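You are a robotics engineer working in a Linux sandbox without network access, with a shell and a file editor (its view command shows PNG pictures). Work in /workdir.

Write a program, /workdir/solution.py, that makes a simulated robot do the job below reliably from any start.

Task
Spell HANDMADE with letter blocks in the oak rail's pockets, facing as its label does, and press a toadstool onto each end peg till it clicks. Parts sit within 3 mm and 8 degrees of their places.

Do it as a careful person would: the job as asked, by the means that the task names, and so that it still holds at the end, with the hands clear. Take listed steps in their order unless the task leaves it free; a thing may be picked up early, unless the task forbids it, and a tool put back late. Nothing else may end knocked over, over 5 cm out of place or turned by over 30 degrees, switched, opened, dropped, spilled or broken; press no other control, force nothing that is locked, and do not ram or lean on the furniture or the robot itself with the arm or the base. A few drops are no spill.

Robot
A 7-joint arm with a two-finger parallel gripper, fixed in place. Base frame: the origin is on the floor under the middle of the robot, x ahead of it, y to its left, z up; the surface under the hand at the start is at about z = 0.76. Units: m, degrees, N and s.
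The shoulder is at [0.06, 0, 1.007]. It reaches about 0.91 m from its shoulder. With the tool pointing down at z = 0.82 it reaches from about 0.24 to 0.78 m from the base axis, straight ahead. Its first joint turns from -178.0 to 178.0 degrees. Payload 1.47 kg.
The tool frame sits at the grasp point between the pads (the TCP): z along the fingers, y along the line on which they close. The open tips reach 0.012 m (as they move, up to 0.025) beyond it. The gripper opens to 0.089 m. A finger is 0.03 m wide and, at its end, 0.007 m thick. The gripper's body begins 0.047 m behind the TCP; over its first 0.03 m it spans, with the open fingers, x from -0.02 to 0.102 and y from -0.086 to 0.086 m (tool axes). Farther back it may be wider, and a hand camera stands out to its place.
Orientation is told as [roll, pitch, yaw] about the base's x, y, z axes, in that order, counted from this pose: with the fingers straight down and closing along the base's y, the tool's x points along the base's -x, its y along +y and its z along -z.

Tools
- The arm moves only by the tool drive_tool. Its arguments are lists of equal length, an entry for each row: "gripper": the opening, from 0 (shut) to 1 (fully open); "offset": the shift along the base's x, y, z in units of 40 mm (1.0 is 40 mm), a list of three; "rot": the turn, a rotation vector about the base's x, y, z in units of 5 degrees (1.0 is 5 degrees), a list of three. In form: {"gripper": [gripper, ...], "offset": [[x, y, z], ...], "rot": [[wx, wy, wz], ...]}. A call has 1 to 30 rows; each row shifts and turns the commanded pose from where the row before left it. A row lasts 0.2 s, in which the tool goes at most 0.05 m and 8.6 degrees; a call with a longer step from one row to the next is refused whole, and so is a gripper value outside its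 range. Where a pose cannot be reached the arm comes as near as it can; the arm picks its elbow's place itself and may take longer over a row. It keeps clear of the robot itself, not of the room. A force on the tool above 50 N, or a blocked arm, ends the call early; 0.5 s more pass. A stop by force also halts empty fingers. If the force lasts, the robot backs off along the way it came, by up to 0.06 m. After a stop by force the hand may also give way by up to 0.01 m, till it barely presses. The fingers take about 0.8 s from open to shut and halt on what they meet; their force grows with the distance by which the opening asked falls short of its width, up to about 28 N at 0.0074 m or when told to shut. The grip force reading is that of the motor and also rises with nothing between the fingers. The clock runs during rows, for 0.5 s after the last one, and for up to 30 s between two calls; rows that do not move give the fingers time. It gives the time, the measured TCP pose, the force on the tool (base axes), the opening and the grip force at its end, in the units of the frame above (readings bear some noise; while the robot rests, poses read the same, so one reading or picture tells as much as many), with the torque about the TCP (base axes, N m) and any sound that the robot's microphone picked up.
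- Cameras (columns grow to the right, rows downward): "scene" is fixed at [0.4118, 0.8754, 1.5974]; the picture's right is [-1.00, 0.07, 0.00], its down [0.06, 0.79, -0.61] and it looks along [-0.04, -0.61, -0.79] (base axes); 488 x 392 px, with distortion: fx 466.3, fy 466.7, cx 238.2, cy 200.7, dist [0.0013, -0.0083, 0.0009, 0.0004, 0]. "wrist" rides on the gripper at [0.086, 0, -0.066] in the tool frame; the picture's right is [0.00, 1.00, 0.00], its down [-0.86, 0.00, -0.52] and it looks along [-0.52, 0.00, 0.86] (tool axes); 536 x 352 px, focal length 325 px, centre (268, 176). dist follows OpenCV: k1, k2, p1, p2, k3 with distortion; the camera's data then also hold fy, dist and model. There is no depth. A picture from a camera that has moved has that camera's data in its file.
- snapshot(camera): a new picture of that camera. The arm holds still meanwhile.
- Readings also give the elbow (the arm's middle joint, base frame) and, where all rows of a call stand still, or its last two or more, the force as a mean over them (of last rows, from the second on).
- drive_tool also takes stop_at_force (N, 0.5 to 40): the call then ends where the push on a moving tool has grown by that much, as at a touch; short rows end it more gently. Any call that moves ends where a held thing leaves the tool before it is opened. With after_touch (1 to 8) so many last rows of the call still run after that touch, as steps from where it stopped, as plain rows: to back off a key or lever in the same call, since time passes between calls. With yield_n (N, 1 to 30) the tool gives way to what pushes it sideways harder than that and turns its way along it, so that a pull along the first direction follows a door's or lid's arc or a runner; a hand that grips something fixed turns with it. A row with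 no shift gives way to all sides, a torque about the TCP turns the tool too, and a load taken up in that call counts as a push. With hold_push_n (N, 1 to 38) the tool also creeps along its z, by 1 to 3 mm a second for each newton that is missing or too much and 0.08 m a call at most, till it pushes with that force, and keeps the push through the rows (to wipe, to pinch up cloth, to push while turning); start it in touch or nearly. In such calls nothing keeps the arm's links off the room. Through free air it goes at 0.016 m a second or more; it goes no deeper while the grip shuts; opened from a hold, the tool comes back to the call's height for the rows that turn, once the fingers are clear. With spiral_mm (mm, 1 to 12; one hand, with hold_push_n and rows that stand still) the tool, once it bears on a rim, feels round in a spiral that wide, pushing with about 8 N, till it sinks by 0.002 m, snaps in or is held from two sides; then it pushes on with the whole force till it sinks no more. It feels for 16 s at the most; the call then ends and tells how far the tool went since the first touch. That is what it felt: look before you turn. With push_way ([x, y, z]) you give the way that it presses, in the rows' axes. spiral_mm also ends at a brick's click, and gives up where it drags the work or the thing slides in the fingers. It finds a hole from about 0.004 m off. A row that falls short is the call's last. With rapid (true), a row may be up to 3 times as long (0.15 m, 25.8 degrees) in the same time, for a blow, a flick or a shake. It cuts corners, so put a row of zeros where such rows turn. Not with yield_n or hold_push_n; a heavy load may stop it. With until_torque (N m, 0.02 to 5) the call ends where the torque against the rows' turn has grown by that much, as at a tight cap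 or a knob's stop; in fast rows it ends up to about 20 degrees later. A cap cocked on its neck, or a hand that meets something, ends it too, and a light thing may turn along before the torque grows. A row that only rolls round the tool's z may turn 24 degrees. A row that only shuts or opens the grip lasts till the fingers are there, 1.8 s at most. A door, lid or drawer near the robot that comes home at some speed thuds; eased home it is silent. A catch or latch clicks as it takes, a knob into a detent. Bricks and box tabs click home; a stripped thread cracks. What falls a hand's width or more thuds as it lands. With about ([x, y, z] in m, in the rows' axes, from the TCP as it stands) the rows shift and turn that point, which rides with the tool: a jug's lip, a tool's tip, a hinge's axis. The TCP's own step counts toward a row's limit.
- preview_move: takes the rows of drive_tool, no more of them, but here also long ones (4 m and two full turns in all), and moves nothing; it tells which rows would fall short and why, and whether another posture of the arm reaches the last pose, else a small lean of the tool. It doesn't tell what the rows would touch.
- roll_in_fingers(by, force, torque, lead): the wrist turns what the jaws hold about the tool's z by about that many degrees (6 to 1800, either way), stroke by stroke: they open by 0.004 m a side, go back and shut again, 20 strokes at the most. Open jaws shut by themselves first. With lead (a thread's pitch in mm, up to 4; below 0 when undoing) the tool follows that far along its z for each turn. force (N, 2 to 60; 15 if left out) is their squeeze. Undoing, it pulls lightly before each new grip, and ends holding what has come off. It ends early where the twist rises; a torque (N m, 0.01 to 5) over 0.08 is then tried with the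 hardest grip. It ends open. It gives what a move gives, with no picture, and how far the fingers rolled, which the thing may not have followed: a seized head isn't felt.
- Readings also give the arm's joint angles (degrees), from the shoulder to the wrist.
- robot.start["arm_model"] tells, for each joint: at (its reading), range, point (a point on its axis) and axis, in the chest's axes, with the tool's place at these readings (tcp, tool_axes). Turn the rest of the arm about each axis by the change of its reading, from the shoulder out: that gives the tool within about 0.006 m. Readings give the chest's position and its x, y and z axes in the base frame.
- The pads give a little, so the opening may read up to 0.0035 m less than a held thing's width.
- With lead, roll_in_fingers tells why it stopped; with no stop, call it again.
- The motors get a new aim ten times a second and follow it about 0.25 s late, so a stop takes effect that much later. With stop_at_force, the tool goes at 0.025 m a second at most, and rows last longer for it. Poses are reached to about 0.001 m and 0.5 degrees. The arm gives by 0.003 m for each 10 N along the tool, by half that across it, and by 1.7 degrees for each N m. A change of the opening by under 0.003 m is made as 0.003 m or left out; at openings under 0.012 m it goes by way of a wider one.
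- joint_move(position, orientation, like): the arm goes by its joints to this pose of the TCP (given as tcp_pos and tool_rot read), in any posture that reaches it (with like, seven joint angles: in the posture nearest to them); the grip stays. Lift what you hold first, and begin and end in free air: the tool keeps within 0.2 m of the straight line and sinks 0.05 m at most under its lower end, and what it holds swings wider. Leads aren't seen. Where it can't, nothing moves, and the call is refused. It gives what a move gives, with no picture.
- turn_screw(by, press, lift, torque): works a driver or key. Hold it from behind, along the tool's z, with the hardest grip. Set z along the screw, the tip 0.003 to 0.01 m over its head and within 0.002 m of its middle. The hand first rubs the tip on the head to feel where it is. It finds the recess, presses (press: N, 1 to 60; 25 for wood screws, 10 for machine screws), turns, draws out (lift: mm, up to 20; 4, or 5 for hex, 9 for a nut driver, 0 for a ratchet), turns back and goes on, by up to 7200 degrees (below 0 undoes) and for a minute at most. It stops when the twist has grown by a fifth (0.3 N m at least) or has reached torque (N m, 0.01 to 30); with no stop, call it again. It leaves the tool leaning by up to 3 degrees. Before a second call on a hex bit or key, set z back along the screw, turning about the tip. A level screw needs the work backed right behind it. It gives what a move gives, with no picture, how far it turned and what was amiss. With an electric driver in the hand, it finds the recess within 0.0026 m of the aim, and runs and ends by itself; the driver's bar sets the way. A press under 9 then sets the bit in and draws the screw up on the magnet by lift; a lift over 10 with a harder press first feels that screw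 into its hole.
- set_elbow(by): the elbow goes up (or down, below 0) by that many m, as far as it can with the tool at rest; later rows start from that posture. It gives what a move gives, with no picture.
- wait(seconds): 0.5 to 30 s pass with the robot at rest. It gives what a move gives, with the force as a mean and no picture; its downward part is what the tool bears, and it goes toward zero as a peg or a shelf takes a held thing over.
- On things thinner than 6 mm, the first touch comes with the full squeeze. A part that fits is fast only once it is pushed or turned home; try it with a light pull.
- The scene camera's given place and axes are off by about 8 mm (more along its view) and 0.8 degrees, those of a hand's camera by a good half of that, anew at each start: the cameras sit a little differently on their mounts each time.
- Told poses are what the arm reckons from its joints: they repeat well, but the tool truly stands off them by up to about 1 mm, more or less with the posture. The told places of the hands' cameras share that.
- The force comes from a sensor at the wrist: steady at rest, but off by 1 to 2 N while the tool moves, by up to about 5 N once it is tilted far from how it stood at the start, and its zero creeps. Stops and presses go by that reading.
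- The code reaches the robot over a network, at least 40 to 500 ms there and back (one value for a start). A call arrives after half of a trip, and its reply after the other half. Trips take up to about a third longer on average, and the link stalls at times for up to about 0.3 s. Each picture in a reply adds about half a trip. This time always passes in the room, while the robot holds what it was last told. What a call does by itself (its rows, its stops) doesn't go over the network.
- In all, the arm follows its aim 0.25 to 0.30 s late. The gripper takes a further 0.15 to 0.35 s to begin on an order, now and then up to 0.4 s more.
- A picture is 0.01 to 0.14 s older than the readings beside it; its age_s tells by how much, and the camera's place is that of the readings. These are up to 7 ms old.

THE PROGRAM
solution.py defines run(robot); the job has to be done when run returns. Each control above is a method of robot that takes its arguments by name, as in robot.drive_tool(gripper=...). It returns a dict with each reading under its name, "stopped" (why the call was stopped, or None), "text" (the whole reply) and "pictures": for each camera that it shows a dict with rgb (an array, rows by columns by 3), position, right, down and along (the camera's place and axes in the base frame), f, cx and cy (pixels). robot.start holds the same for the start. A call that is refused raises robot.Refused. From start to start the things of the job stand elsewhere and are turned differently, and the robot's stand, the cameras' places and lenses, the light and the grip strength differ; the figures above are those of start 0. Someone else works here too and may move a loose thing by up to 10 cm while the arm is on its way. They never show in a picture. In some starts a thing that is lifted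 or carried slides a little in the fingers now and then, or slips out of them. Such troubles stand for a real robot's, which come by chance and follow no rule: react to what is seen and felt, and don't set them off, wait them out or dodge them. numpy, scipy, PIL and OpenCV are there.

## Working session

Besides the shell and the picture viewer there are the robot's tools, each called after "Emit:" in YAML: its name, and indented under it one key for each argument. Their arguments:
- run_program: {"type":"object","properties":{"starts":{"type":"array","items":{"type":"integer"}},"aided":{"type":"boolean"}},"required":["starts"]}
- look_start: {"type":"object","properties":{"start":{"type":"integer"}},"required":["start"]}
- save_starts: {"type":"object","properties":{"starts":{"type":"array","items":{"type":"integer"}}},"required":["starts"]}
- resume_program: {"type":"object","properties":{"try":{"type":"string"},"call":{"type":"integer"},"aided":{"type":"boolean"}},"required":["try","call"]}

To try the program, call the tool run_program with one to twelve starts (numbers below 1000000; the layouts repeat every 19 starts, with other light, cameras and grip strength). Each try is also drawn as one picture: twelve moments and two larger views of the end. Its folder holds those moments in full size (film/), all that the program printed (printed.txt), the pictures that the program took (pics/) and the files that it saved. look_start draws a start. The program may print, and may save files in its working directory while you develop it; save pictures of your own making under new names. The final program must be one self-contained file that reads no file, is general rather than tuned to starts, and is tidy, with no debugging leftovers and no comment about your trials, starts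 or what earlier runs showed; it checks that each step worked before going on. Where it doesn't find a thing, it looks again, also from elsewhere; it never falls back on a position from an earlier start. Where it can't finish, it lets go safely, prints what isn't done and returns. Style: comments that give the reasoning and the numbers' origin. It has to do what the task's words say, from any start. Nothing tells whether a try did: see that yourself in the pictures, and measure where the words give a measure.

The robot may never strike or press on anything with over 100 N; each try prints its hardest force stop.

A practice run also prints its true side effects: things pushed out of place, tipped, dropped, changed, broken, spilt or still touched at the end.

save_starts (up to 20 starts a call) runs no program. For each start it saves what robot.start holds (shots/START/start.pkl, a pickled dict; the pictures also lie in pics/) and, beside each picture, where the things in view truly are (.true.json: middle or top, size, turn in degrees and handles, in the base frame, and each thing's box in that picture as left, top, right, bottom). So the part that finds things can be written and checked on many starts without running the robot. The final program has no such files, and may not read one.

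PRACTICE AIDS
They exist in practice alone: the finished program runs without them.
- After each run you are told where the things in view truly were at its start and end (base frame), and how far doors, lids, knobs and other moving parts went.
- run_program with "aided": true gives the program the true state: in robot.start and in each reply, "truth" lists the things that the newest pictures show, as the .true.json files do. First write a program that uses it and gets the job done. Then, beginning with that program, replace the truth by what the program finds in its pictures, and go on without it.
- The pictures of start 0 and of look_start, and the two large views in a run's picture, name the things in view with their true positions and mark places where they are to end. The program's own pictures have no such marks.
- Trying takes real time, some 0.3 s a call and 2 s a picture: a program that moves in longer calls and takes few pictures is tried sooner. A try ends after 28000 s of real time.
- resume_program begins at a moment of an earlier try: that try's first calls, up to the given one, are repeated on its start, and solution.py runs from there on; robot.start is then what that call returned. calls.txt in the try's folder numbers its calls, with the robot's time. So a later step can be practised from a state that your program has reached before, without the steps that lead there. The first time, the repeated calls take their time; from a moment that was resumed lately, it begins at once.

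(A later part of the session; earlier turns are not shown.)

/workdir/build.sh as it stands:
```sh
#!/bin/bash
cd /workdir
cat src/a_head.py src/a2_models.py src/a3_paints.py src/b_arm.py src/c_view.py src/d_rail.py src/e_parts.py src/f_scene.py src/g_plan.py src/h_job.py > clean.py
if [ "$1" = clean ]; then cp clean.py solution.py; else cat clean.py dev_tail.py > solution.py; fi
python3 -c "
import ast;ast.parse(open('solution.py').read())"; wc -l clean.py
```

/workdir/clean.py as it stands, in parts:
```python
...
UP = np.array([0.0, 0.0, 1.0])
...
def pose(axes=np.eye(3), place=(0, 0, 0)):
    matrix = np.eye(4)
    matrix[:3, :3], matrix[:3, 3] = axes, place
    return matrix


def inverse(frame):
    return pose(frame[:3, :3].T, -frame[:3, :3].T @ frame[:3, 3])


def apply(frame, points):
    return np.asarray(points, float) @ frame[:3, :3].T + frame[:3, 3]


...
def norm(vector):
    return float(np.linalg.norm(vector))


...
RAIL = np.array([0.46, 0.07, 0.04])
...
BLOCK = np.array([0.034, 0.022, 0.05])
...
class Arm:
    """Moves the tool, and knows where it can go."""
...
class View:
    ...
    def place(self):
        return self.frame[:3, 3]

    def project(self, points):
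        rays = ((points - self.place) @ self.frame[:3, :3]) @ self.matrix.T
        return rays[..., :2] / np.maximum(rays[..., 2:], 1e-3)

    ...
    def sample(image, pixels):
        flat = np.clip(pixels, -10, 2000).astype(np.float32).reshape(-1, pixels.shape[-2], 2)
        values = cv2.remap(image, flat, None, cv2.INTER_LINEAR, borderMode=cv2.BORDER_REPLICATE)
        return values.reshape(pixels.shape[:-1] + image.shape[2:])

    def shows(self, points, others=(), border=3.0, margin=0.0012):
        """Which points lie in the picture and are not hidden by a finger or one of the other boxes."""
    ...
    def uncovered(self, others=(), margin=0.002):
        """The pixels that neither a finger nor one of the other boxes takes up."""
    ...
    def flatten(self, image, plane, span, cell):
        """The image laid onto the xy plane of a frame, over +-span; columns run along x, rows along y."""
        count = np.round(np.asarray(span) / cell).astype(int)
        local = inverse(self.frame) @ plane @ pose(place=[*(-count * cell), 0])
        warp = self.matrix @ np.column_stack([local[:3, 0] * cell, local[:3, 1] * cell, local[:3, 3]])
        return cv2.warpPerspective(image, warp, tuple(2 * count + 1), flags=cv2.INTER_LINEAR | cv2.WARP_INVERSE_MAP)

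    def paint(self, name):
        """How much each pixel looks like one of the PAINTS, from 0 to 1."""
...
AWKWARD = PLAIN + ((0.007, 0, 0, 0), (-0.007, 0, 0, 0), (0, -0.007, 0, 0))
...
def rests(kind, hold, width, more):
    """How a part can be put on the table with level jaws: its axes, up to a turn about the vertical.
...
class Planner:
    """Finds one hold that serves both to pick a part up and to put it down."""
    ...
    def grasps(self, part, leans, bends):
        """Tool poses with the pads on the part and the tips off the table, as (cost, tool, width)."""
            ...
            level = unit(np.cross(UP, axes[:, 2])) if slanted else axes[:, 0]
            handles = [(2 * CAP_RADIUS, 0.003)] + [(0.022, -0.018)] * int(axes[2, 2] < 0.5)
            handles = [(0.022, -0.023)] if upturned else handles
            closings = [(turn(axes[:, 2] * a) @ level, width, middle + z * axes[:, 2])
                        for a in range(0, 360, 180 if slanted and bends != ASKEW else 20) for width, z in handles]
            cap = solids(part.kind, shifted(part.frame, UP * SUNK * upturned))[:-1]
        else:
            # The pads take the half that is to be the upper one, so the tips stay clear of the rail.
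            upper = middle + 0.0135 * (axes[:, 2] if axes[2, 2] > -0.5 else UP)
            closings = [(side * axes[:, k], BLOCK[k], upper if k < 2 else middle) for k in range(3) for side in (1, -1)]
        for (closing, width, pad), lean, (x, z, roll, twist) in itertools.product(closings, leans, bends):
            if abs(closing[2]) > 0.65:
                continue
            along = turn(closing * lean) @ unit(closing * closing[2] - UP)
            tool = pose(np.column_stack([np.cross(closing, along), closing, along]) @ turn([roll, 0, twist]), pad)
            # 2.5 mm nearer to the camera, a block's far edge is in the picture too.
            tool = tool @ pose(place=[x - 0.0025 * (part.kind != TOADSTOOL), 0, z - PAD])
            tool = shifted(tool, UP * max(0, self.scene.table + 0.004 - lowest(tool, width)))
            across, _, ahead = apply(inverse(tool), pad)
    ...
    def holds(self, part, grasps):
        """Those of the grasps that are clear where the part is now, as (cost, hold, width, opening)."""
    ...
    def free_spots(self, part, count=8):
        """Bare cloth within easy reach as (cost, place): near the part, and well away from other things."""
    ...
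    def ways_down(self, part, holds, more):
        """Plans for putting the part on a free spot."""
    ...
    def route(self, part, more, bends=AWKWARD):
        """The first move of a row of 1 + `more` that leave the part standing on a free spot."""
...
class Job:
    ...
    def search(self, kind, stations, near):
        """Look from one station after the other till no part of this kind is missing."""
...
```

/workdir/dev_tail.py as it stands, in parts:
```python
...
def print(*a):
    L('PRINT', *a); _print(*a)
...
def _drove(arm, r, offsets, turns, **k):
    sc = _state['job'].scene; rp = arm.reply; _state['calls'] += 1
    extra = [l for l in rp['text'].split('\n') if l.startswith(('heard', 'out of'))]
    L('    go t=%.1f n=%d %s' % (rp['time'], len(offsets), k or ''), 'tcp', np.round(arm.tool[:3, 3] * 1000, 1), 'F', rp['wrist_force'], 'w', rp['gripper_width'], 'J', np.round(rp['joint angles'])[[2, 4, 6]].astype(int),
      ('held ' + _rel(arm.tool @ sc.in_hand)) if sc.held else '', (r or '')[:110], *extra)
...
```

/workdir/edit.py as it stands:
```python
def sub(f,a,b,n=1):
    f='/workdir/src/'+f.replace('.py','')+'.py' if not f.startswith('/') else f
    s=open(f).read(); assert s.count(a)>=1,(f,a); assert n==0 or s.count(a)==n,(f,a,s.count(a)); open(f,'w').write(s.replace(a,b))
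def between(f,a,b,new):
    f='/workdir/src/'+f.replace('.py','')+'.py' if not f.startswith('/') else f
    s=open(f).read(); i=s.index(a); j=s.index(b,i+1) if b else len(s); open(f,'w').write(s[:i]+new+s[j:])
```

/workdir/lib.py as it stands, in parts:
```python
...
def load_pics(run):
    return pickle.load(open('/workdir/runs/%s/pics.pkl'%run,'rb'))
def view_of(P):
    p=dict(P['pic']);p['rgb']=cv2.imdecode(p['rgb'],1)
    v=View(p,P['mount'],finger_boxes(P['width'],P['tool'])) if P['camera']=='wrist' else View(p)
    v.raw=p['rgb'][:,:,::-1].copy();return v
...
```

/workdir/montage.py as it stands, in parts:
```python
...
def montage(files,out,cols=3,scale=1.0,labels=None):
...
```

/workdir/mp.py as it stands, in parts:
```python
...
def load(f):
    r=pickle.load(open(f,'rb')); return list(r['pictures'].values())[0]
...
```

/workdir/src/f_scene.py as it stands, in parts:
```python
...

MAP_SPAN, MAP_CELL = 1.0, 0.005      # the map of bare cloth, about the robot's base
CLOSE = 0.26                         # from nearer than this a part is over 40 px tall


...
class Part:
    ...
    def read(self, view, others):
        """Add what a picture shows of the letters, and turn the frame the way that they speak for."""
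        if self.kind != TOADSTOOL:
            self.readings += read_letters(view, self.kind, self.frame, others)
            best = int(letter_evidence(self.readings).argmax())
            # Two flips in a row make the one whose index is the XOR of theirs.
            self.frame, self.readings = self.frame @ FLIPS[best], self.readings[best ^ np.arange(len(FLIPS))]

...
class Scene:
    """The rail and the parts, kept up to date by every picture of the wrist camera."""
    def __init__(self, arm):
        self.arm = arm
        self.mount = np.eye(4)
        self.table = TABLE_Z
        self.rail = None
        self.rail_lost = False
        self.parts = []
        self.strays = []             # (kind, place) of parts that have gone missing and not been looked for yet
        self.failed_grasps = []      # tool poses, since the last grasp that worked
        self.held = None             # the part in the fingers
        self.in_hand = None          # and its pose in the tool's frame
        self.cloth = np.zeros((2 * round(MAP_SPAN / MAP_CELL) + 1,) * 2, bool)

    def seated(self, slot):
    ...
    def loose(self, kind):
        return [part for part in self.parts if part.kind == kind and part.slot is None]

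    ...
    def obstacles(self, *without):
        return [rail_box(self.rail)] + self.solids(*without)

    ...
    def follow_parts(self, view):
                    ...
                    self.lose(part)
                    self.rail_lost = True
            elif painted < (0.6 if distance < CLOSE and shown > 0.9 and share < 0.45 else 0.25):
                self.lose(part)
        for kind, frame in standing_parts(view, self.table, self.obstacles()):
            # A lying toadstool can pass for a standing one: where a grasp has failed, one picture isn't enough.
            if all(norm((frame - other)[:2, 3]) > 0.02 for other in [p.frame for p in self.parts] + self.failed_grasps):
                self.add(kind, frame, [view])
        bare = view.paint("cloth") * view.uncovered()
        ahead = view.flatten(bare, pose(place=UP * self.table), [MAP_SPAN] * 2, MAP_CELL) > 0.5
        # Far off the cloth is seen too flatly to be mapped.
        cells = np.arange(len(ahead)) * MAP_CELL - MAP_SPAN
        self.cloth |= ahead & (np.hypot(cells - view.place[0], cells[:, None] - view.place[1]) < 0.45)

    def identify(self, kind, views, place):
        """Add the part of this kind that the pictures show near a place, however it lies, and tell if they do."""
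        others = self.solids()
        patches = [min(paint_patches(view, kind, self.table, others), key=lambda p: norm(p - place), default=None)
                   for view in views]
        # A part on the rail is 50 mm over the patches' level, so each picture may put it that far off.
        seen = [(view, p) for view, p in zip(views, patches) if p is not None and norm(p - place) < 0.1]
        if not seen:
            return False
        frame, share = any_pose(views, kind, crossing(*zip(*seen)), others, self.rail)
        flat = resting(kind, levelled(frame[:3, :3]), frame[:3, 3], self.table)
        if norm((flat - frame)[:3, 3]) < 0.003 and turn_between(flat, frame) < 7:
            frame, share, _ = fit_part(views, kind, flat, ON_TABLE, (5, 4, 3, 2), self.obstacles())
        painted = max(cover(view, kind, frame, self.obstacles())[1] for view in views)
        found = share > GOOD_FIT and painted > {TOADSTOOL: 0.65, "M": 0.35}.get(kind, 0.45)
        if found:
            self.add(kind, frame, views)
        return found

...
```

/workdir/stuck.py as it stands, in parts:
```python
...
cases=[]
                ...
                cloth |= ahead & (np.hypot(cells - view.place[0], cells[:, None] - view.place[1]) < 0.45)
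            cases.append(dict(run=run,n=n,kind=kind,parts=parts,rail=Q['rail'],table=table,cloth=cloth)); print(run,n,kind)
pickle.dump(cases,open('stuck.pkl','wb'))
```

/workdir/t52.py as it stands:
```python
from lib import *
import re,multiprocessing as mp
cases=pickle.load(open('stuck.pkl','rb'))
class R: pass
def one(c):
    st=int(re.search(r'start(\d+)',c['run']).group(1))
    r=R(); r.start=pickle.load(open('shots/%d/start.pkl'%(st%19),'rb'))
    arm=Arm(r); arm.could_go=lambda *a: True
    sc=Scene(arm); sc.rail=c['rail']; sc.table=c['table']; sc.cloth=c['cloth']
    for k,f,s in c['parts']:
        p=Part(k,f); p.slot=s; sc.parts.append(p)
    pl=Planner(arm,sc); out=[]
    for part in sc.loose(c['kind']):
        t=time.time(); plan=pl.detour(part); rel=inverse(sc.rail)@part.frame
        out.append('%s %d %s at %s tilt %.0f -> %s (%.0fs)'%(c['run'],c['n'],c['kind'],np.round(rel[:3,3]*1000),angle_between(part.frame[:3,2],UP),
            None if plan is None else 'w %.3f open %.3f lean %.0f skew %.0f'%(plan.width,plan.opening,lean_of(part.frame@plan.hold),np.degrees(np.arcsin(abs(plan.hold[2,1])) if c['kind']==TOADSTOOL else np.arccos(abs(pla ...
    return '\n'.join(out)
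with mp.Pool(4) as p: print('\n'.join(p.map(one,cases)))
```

View /workdir/v/a.png

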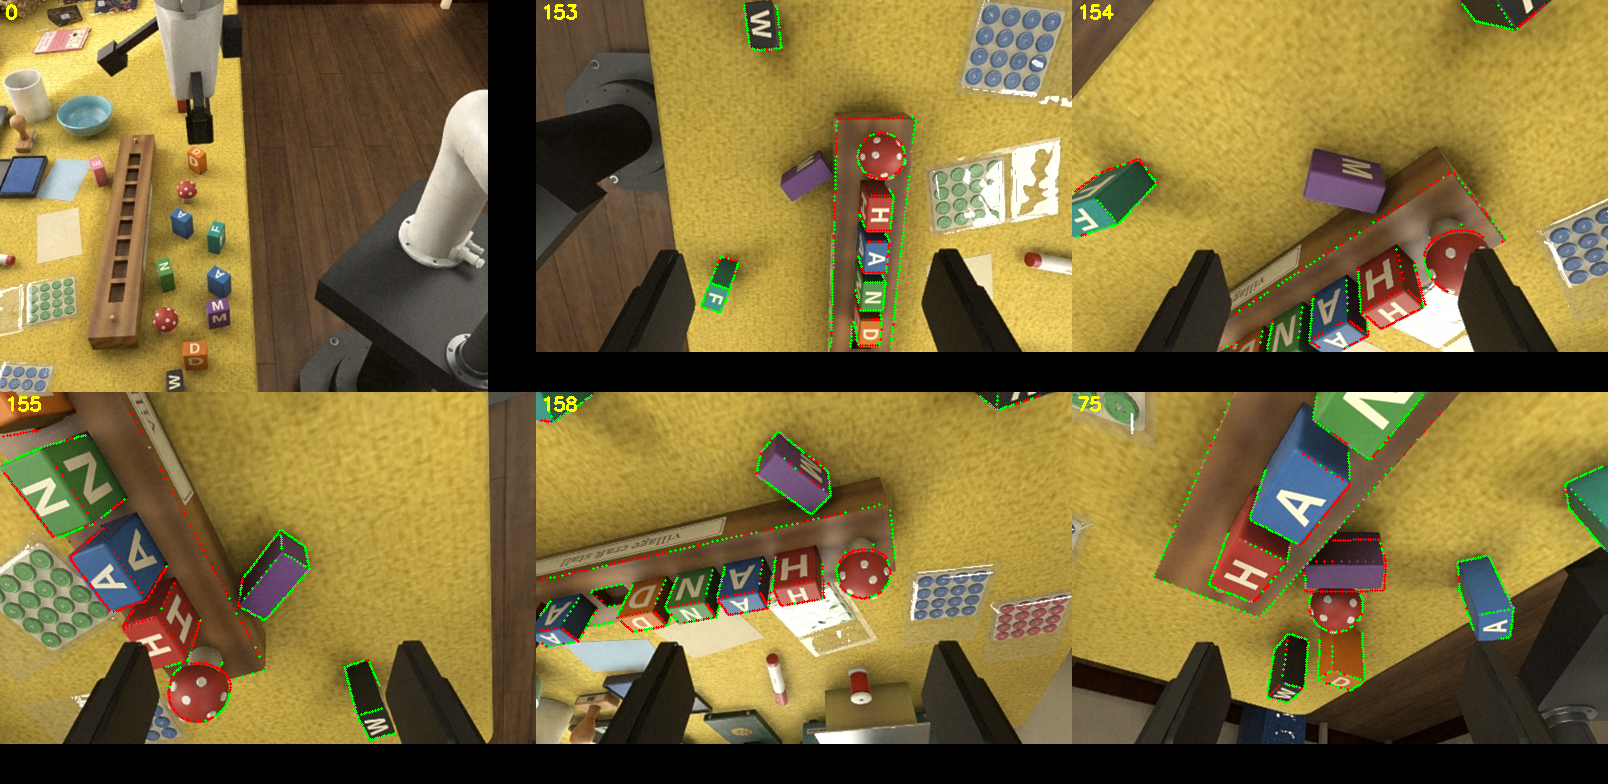

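```bash
cd /workdir; cp -r src src_043; python3 - <<'E'
from edit import *
sub('g_plan',"""            upper = middle + 0.0135 * (axes[:, 2] if axes[2, 2] > -0.5 else UP)
            closings = [(side * axes[:, k], BLOCK[k], upper if k < 2 else middle) for k in range(3) for side in (1, -1)]
""","""            # A lying block may have that half wedged; by the other one it can be laid elsewhere.
            halves = [side * 0.0135 * axes[:, 2] for side in (1, -1) if side * axes[2, 2] > -0.5]
            closings = [(side * axes[:, k], BLOCK[k], middle + half) for k in range(3) for side in (1, -1)
                        for half in (halves if k < 2 else [0])]
""")
sub('f_scene',"""MAP_SPAN, MAP_CELL = 1.0, 0.005      # the map of bare cloth, about the robot's base
""","""MAP_SPAN, MAP_CELL = 1.0, 0.005      # the map of bare cloth, about the robot's base
MAP_CELLS = np.dstack(np.meshgrid(*[np.arange(-MAP_SPAN, MAP_SPAN + MAP_CELL / 2, MAP_CELL)] * 2))
""")
sub('f_scene',"""        self.cloth = np.zeros((2 * round(MAP_SPAN / MAP_CELL) + 1,) * 2, bool)
""","""        self.sightings = np.zeros(MAP_CELLS.shape)    # for each cell: pictures with and without cloth there
        self.cloth = np.zeros(MAP_CELLS.shape[:2], bool)
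""")
between('f_scene',"""        bare = view.paint("cloth") * view.uncovered()
""","""    def identify(""","""        self.map_cloth(view)

    def map_cloth(self, view):
        \"\"\"Bare cloth shows in most pictures; beside a tall thing or under its rim, only in those from one side.\"\"\"
        # Far off, or at under 35 degrees, it is seen too flatly to be mapped.
        near = np.linalg.norm(MAP_CELLS - view.place[:2], axis=2) < min(0.45, 1.4 * (view.place[2] - self.table))
        points = np.c_[MAP_CELLS[near], np.full(near.sum(), self.table)]
        shown, bare = view.shows(points, self.obstacles()), view.sample(view.paint("cloth"), view.project(points)) > 0.5
        self.sightings[near] += np.c_[shown & bare, shown & ~bare]
        self.cloth = self.sightings[..., 0] > 3 * self.sightings[..., 1]

""")
E
sed -n '/for kind, frame in standing_parts/,/def add/p' src/f_scene.py
cat > t55.py <<'E'
from lib import *
from montage import montage
import multiprocessing as mp
class R: pass
def one(a):
    run,n=a
    P=load_pics(run); Q=P[n]; table=Q['rail'][2,3]-RAIL[2]
    sc=Scene(None); sc.table=table; old=np.zeros((401,401),bool)
    first=next(i for i,p in enumerate(P) if p['rail'] is not None)
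    t=0
    for i,Rr in enumerate(P[2:n+1],2):
        if Rr['camera']!='wrist': continue
        S=P[max(i,first)]
        sc.rail=S['rail']; sc.parts=[Part(k,f) for k,f,s,h in S['parts']]
        view=view_of(dict(Rr,mount=Q['mount'])); t0=time.time(); sc.map_cloth(view); t+=time.time()-t0
        bare = view.paint("cloth") * view.uncovered()
        ahead = view.flatten(bare, pose(place=UP * table), [MAP_SPAN] * 2, MAP_CELL) > 0.5
        cells = np.arange(len(ahead)) * MAP_CELL - MAP_SPAN
        old |= ahead & (np.hypot(cells - view.place[0], cells[:, None] - view.place[1]) < 0.45)
    im=np.zeros((401,401,3),np.uint8); im[old]=(0,0,200); im[sc.cloth]=(0,200,200); im[sc.cloth&~old]=(0,255,0); im[old&(sc.sightings.sum(2)==0)]=(200,0,0)
    for r in (0.34,0.62): cv2.circle(im,(212,200),int(r/0.005),(255,255,255),1)
    print(run,n,'%.3f s a view'%(t/n))
    return cv2.resize(im[::-1][:230,170:],None,fx=2.2,fy=2.2,interpolation=cv2.INTER_NEAREST)
jobs=[('043_start1',59),('043_start6',30),('043_start15',20),('043_start17',40),('043_start2',28),('043_start14',100)]
with mp.Pool(4) as p: ims=p.map(one,jobs)
montage(ims,'v/a.png',3,1.0,[a[4:] for a,_ in jobs])
E
python3 t55.py
```

```text
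        for kind, frame in standing_parts(view, self.table, self.obstacles()):
            # A lying toadstool can pass for a standing one: where a grasp has failed, one picture isn't enough.
            if all(norm((frame - other)[:2, 3]) > 0.02 for other in [p.frame for p in self.parts] + self.failed_grasps):
                self.add(kind, frame, [view])
        self.map_cloth(view)

    def map_cloth(self, view):
        """Bare cloth shows in most pictures; beside a tall thing or under its rim, only in those from one side."""
        # Far off, or at under 35 degrees, it is seen too flatly to be mapped.
        near = np.linalg.norm(MAP_CELLS - view.place[:2], axis=2) < min(0.45, 1.4 * (view.place[2] - self.table))
        points = np.c_[MAP_CELLS[near], np.full(near.sum(), self.table)]
        shown, bare = view.shows(points, self.obstacles()), view.sample(view.paint("cloth"), view.project(points)) > 0.5
        self.sightings[near] += np.c_[shown & bare, shown & ~bare]
        self.cloth = self.sightings[..., 0] > 3 * self.sightings[..., 1]

    def identify(self, kind, views, place):
        """Add the part of this kind that the pictures show near a place, however it lies, and tell if they do."""
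        others = self.solids()
        patches = [min(paint_patches(view, kind, self.table, others), key=lambda p: norm(p - place), default=None)
                   for view in views]
        # A part on the rail is 50 mm over the patches' level, so each picture may put it that far off.
        seen = [(view, p) for view, p in zip(views, patches) if p is not None and norm(p - place) < 0.1]
        if not seen:
            return False
        frame, share = any_pose(views, kind, crossing(*zip(*seen)), others, self.rail)
        flat = resting(kind, levelled(frame[:3, :3]), frame[:3, 3], self.table)
        if norm((flat - frame)[:3, 3]) < 0.003 and turn_between(flat, frame) < 7:
            frame, share, _ = fit_part(views, kind, flat, ON_TABLE, (5, 4, 3, 2), self.obstacles())
        painted = max(cover(view, kind, frame, self.obstacles())[1] for view in views)
        found = share > GOOD_FIT and painted > {TOADSTOOL: 0.65, "M": 0.35}.get(kind, 0.45)
        if found:
            self.add(kind, frame, views)
        return found

    def add(self, kind, frame, views):
043_start17 40 0.078 s a view
043_start15 20 0.096 s a view
043_start2 28 0.077 s a view
043_start1 59 0.064 s a view
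043_start6 30 0.078 s a view
043_start14 100 0.043 s a view
```

View /workdir/v/a.png

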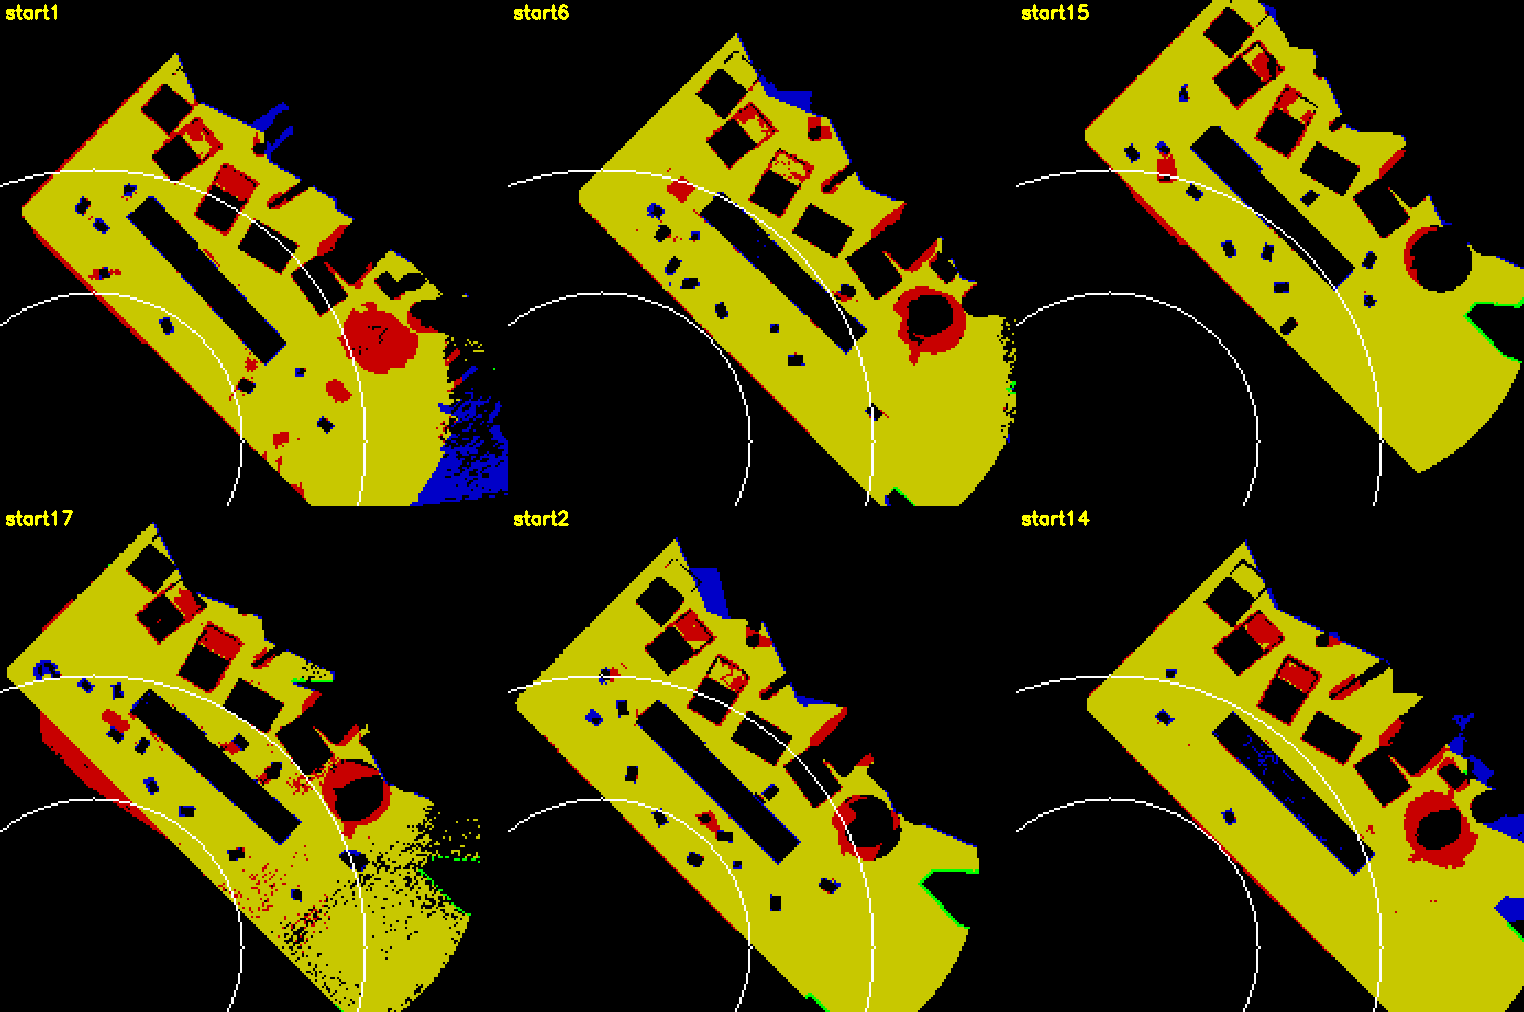

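```bash
cd /workdir; python3 - <<'E'
from edit import *
sub('f_scene',"""        self.cloth = self.sightings[..., 0] > 3 * self.sightings[..., 1]
""","""        # The median takes out the specks that glare leaves on the weave.
        self.cloth = cv2.medianBlur(np.uint8(self.sightings[..., 0] > 3 * self.sightings[..., 1]), 5) > 0
""")
E
python3 t55.py >/dev/null
python3 - <<'E'
s=open('stuck.py').read()
a=s.index("            table=Q['rail']"); b=s.index("            cases.append")
s=s[:a]+"""            table=Q['rail'][2,3]-RAIL[2]; sc=Scene(None); sc.table=table
            first=next(i for i,p in enumerate(P) if p['rail'] is not None)
            for i,R in enumerate(P[2:n+1],2):
                if R['camera']!='wrist': continue
                S=P[max(i,first)]; sc.rail=S['rail']; sc.parts=[Part(k,f) for k,f,s,h in S['parts']]
                sc.map_cloth(view_of(dict(R,mount=Q['mount'])))
            cloth=sc.cloth
"""+s[b:]
open('stuck.py','w').write(s)
E
python3 stuck.py >/dev/null; timeout 500 python3 t52.py
```

```text
015_start10 177 H at [-164.   -0.   20.] tilt 88 -> w 0.022 open 0.038 lean 5 skew 0 (7s)

015_start4 47 toadstool at [-300. -151.  -18.] tilt 120 -> w 0.022 open 0.034 lean 20 skew 0 (4s)

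017_start2 56 toadstool at [132. -73. -21.] tilt 72 -> None (51s)
017_start4 75 toadstool at [101. -55. -20.] tilt 180 -> None (63s)
018_start5 116 toadstool at [-238.   -2.  -17.] tilt 118 -> None (82s)
018_start5 116 toadstool at [-211.    7.  -12.] tilt 70 -> None (98s)
018_start7 47 toadstool at [173. -81. -16.] tilt 0 -> w 0.038 open 0.054 lean 0 skew 0 (14s)
018_start7 47 toadstool at [-203.    0.   23.] tilt 0 -> w 0.038 open 0.054 lean 0 skew 0 (7s)
019_start13 21 A at [166. -70. -15.] tilt 0 -> w 0.034 open 0.050 lean 0 skew 0 (5s)
019_start13 21 A at [-141. -111.  -15.] tilt 0 -> w 0.034 open 0.050 lean 0 skew 0 (4s)
019_start7 48 toadstool at [175. -79. -16.] tilt 0 -> w 0.038 open 0.054 lean 0 skew 0 (21s)
019_start7 48 toadstool at [-203.    0.   23.] tilt 0 -> w 0.038 open 0.054 lean 0 skew 0 (10s)
039_start10 39 toadstool at [-203.    0.   23.] tilt 0 -> w 0.038 open 0.054 lean 0 skew 0 (7s)
039_start10 39 toadstool at [-345.  -65.  -22.] tilt 72 -> w 0.038 open 0.054 lean 21 skew 7 (13s)
039_start5 67 toadstool at [203.   0.  23.] tilt 0 -> w 0.038 open 0.054 lean 0 skew 0 (8s)
039_start5 67 toadstool at [-45. -54. -18.] tilt 119 -> None (86s)
040_start4 65 toadstool at [311. -28. -16.] tilt 0 -> None (86s)
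041_start15 73 N at [-45.  63. -29.] tilt 90 -> w 0.050 open 0.062 lean 5 skew 11 (5s)
041_start15 129 N at [-46.  64. -29.] tilt 90 -> w 0.050 open 0.066 lean 5 skew 11 (5s)
041_start17 20 H at [-209.  -72.  -15.] tilt 180 -> w 0.034 open 0.042 lean 0 skew 11 (33s)
041_start6 104 toadstool at [-203.    0.   23.] tilt 0 -> w 0.038 open 0.054 lean 0 skew 0 (9s)
041_start6 104 toadstool at [-272. -115.  -18.] tilt 123 -> w 0.022 open 0.038 lean 35 skew 6 (15s)
043_start15 20 H at [-236. -109.  -27.] tilt 87 -> None (7s)
043_start17 47 H at [-235.  -45.  -15.] tilt 0 -> None (23s)
043_start6 80 M at [-169.  -64.  -21.] tilt 89 -> None (44s)
043_start6 107 M at [-168.  -62.  -22.] tilt 90 -> None (47s)
```

View /workdir/v/a.png

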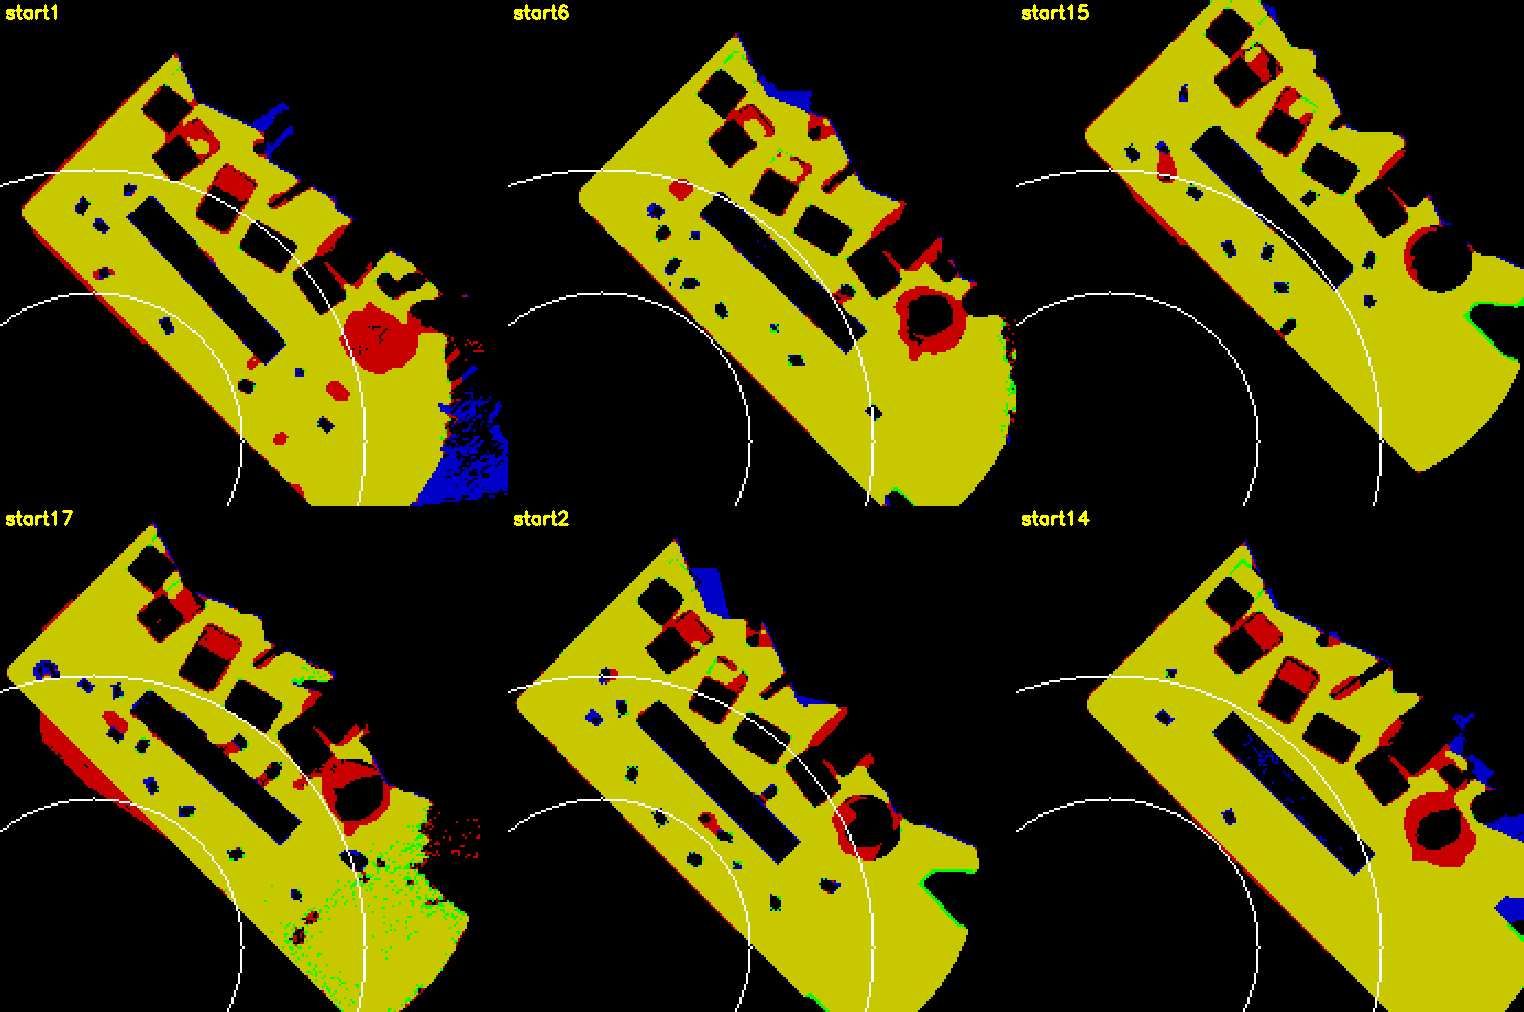

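```bash
cd /workdir; cat > t56.py <<'E'
from lib import *
import re
cases=pickle.load(open('stuck.pkl','rb'))
class R: pass
run,n=sys.argv[1],int(sys.argv[2])
c=[c for c in cases if c['run']==run and c['n']==n][0]
st=int(re.search(r'start(\d+)',c['run']).group(1))
r=R(); r.start=pickle.load(open('shots/%d/start.pkl'%(st%19),'rb'))
arm=Arm(r); arm.could_go=lambda *a: True
sc=Scene(arm); sc.rail=c['rail']; sc.table=c['table']; sc.cloth=c['cloth']
for k,f,s in c['parts']:
    p=Part(k,f); p.slot=s; sc.parts.append(p); print(k,s,(inverse(sc.rail)@f)[:3,3]*1000)
pl=Planner(arm,sc); part=sc.loose(c['kind'])[-1]
print('axes',(inverse(sc.rail)@part.frame)[:3,:3])
print('spots',[(round(a,2),np.round(apply(inverse(sc.rail),s)[:2]*1000)) for a,s in pl.free_spots(part)])
for more in range(3):
    g0=list(pl.grasps(part,range(-70,71,5),AWKWARD))
    g=[x for x in g0 if rests(part.kind,inverse(part.frame)@x[1],x[2],more)]
    h=sorted(pl.holds(part,g),key=lambda h:h[0])[:80]
    w=list(itertools.islice(pl.ways_down(part,h,more),5))
    print(more,len(g0),len(g),len(h),len(w))
    for x in h[:4]: print('  ',round(x[0],2),x[1][:3,3]*1000,x[1][:3,2],x[2:])
    here=part.frame
    for p in w:
        part.frame=p.goal; print('   goal',(inverse(sc.rail)@p.goal)[:3,3]*1000,p.goal[2,:3], bool(more==0 or pl.route(part,more-1))); part.frame=here
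E
python3 t56.py 043_start6 107
```

```text
H 0 [-154.   -0.   13.]
toadstool None [  73.52 -105.72  -16.06]
E 7 [154.  -0.  13.]
A 1 [-110.   -0.   13.]
F None [ -40.94 -159.51  -14.7 ]
N 2 [-66.  -0.  13.]
toadstool None [-200.07  -78.54  -15.82]
W None [-305.59  -98.62  -14.7 ]
D 6 [110.  -0.  13.]
A 5 [66. -0. 13.]
D 3 [-22.  -0.  13.]
M None [-168.03  -62.45  -22.17]
axes [[ 0.    0.82 -0.57]
 [ 0.    0.57  0.82]
 [ 1.   -0.    0.  ]]
spots [(np.float64(1.88), array([-316.,  -11.])), (np.float64(2.43), array([-133., -134.])), (np.float64(2.88), array([-390.,  -56.])), (np.float64(2.94), array([ 184., -134.])), (np.float64(3.24), array([356., -79.])), (np.float64(3.25), array([ 250., -125.])), (np.float64(3.28), array([-386., -129.])), (np.float64(3.33), array([ 303., -114.]))]
0 516 44 0 0
1 516 516 0 0
2 516 516 0 0
```

```bash
cd /workdir; sed 's/^pl=Planner(arm,sc);/t=min(sc.loose(TOADSTOOL),key=lambda p:apply(inverse(sc.rail),p.frame[:3,3])[0]); t.frame=sc.rail@SLOTS[8][1]; t.slot=8\npl=Planner(arm,sc);/' t56.py > t57.py; python3 t57.py 043_start6 107 | tail -22; python3 t56.py 043_start15 20 | tail -12
```

```text
spots [(np.float64(1.37), array([-121., -111.])), (np.float64(1.88), array([-316.,  -11.])), (np.float64(2.27), array([-162., -142.])), (np.float64(2.64), array([-228., -146.])), (np.float64(2.88), array([-390.,  -56.])), (np.float64(2.94), array([ 184., -134.])), (np.float64(3.24), array([356., -79.])), (np.float64(3.25), array([ 250., -125.]))]
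0 516 44 0 0
1 516 516 80 5
   2.76 [ 13.87  -0.   -17.7 ] [-0.98  0.    0.17] (np.float64(0.022), np.float64(0.038))
   3.2 [ 14.66  -0.   -18.5 ] [-0.97  0.    0.26] (np.float64(0.022), np.float64(0.038))
   3.56 [ 13.87  -0.   -17.7 ] [-0.98  0.    0.17] (np.float64(0.022), np.float64(0.034))
   3.59 [ 16.31   0.   -18.91] [-0.98  0.    0.17] (np.float64(0.022), np.float64(0.038))
   goal [-121.45 -111.35  -23.  ] [1. 0. 0.] True
   goal [-121.45 -111.35  -23.  ] [1. 0. 0.] True
   goal [-315.57  -11.28  -23.  ] [1. 0. 0.] True
   goal [-315.57  -11.28  -23.  ] [1. 0. 0.] False
   goal [-121.45 -111.35  -23.  ] [1. 0. 0.] True
2 516 516 80 5
   2.76 [ 13.87  -0.   -17.7 ] [-0.98  0.    0.17] (np.float64(0.022), np.float64(0.038))
   3.2 [ 14.66  -0.   -18.5 ] [-0.97  0.    0.26] (np.float64(0.022), np.float64(0.038))
   3.56 [ 13.87  -0.   -17.7 ] [-0.98  0.    0.17] (np.float64(0.022), np.float64(0.034))
   3.59 [ 16.31   0.   -18.91] [-0.98  0.    0.17] (np.float64(0.022), np.float64(0.038))
   goal [-121.45 -111.35  -23.  ] [1. 0. 0.] True
   goal [-121.45 -111.35  -23.  ] [1. 0. 0.] True
   goal [-315.57  -11.28  -23.  ] [1. 0. 0.] True
   goal [-315.57  -11.28  -23.  ] [1. 0. 0.] True
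   goal [-121.45 -111.35  -23.  ] [1. 0. 0.] True
A None [-150.81 -100.54  -15.35]
W None [-272.9   -76.95  -15.25]
M None [-314.34 -137.16  -15.23]
toadstool None [-320.06   36.55  -16.57]
H None [-235.81 -109.24  -26.71]
axes [[-0.61  0.31 -0.73]
 [-0.68  0.27  0.68]
 [ 0.41  0.91  0.04]]
spots [(np.float64(4.13), array([ 291., -107.])), (np.float64(4.16), array([ 335., -102.])), (np.float64(4.26), array([ -74., -109.])), (np.float64(4.29), array([390., -83.])), (np.float64(4.72), array([ 428., -104.])), (np.float64(5.33), array([-102., -142.])), (np.float64(5.65), array([ 390., -128.])), (np.float64(5.75), array([ 464., -127.]))]
0 74 0 0 0
1 74 69 0 0
2 74 69 0 0
```

```bash
cd /workdir; sed -i "s/'w', rp\['gripper_width'\], 'J'/'w', rp['gripper_width'], 'g', rp['gripper_force'], 'J'/" dev_tail.py; grep -c "'g', rp" dev_tail.py; ./build.sh; awk 'length>120' clean.py
```

```text
1
2084 clean.py
```

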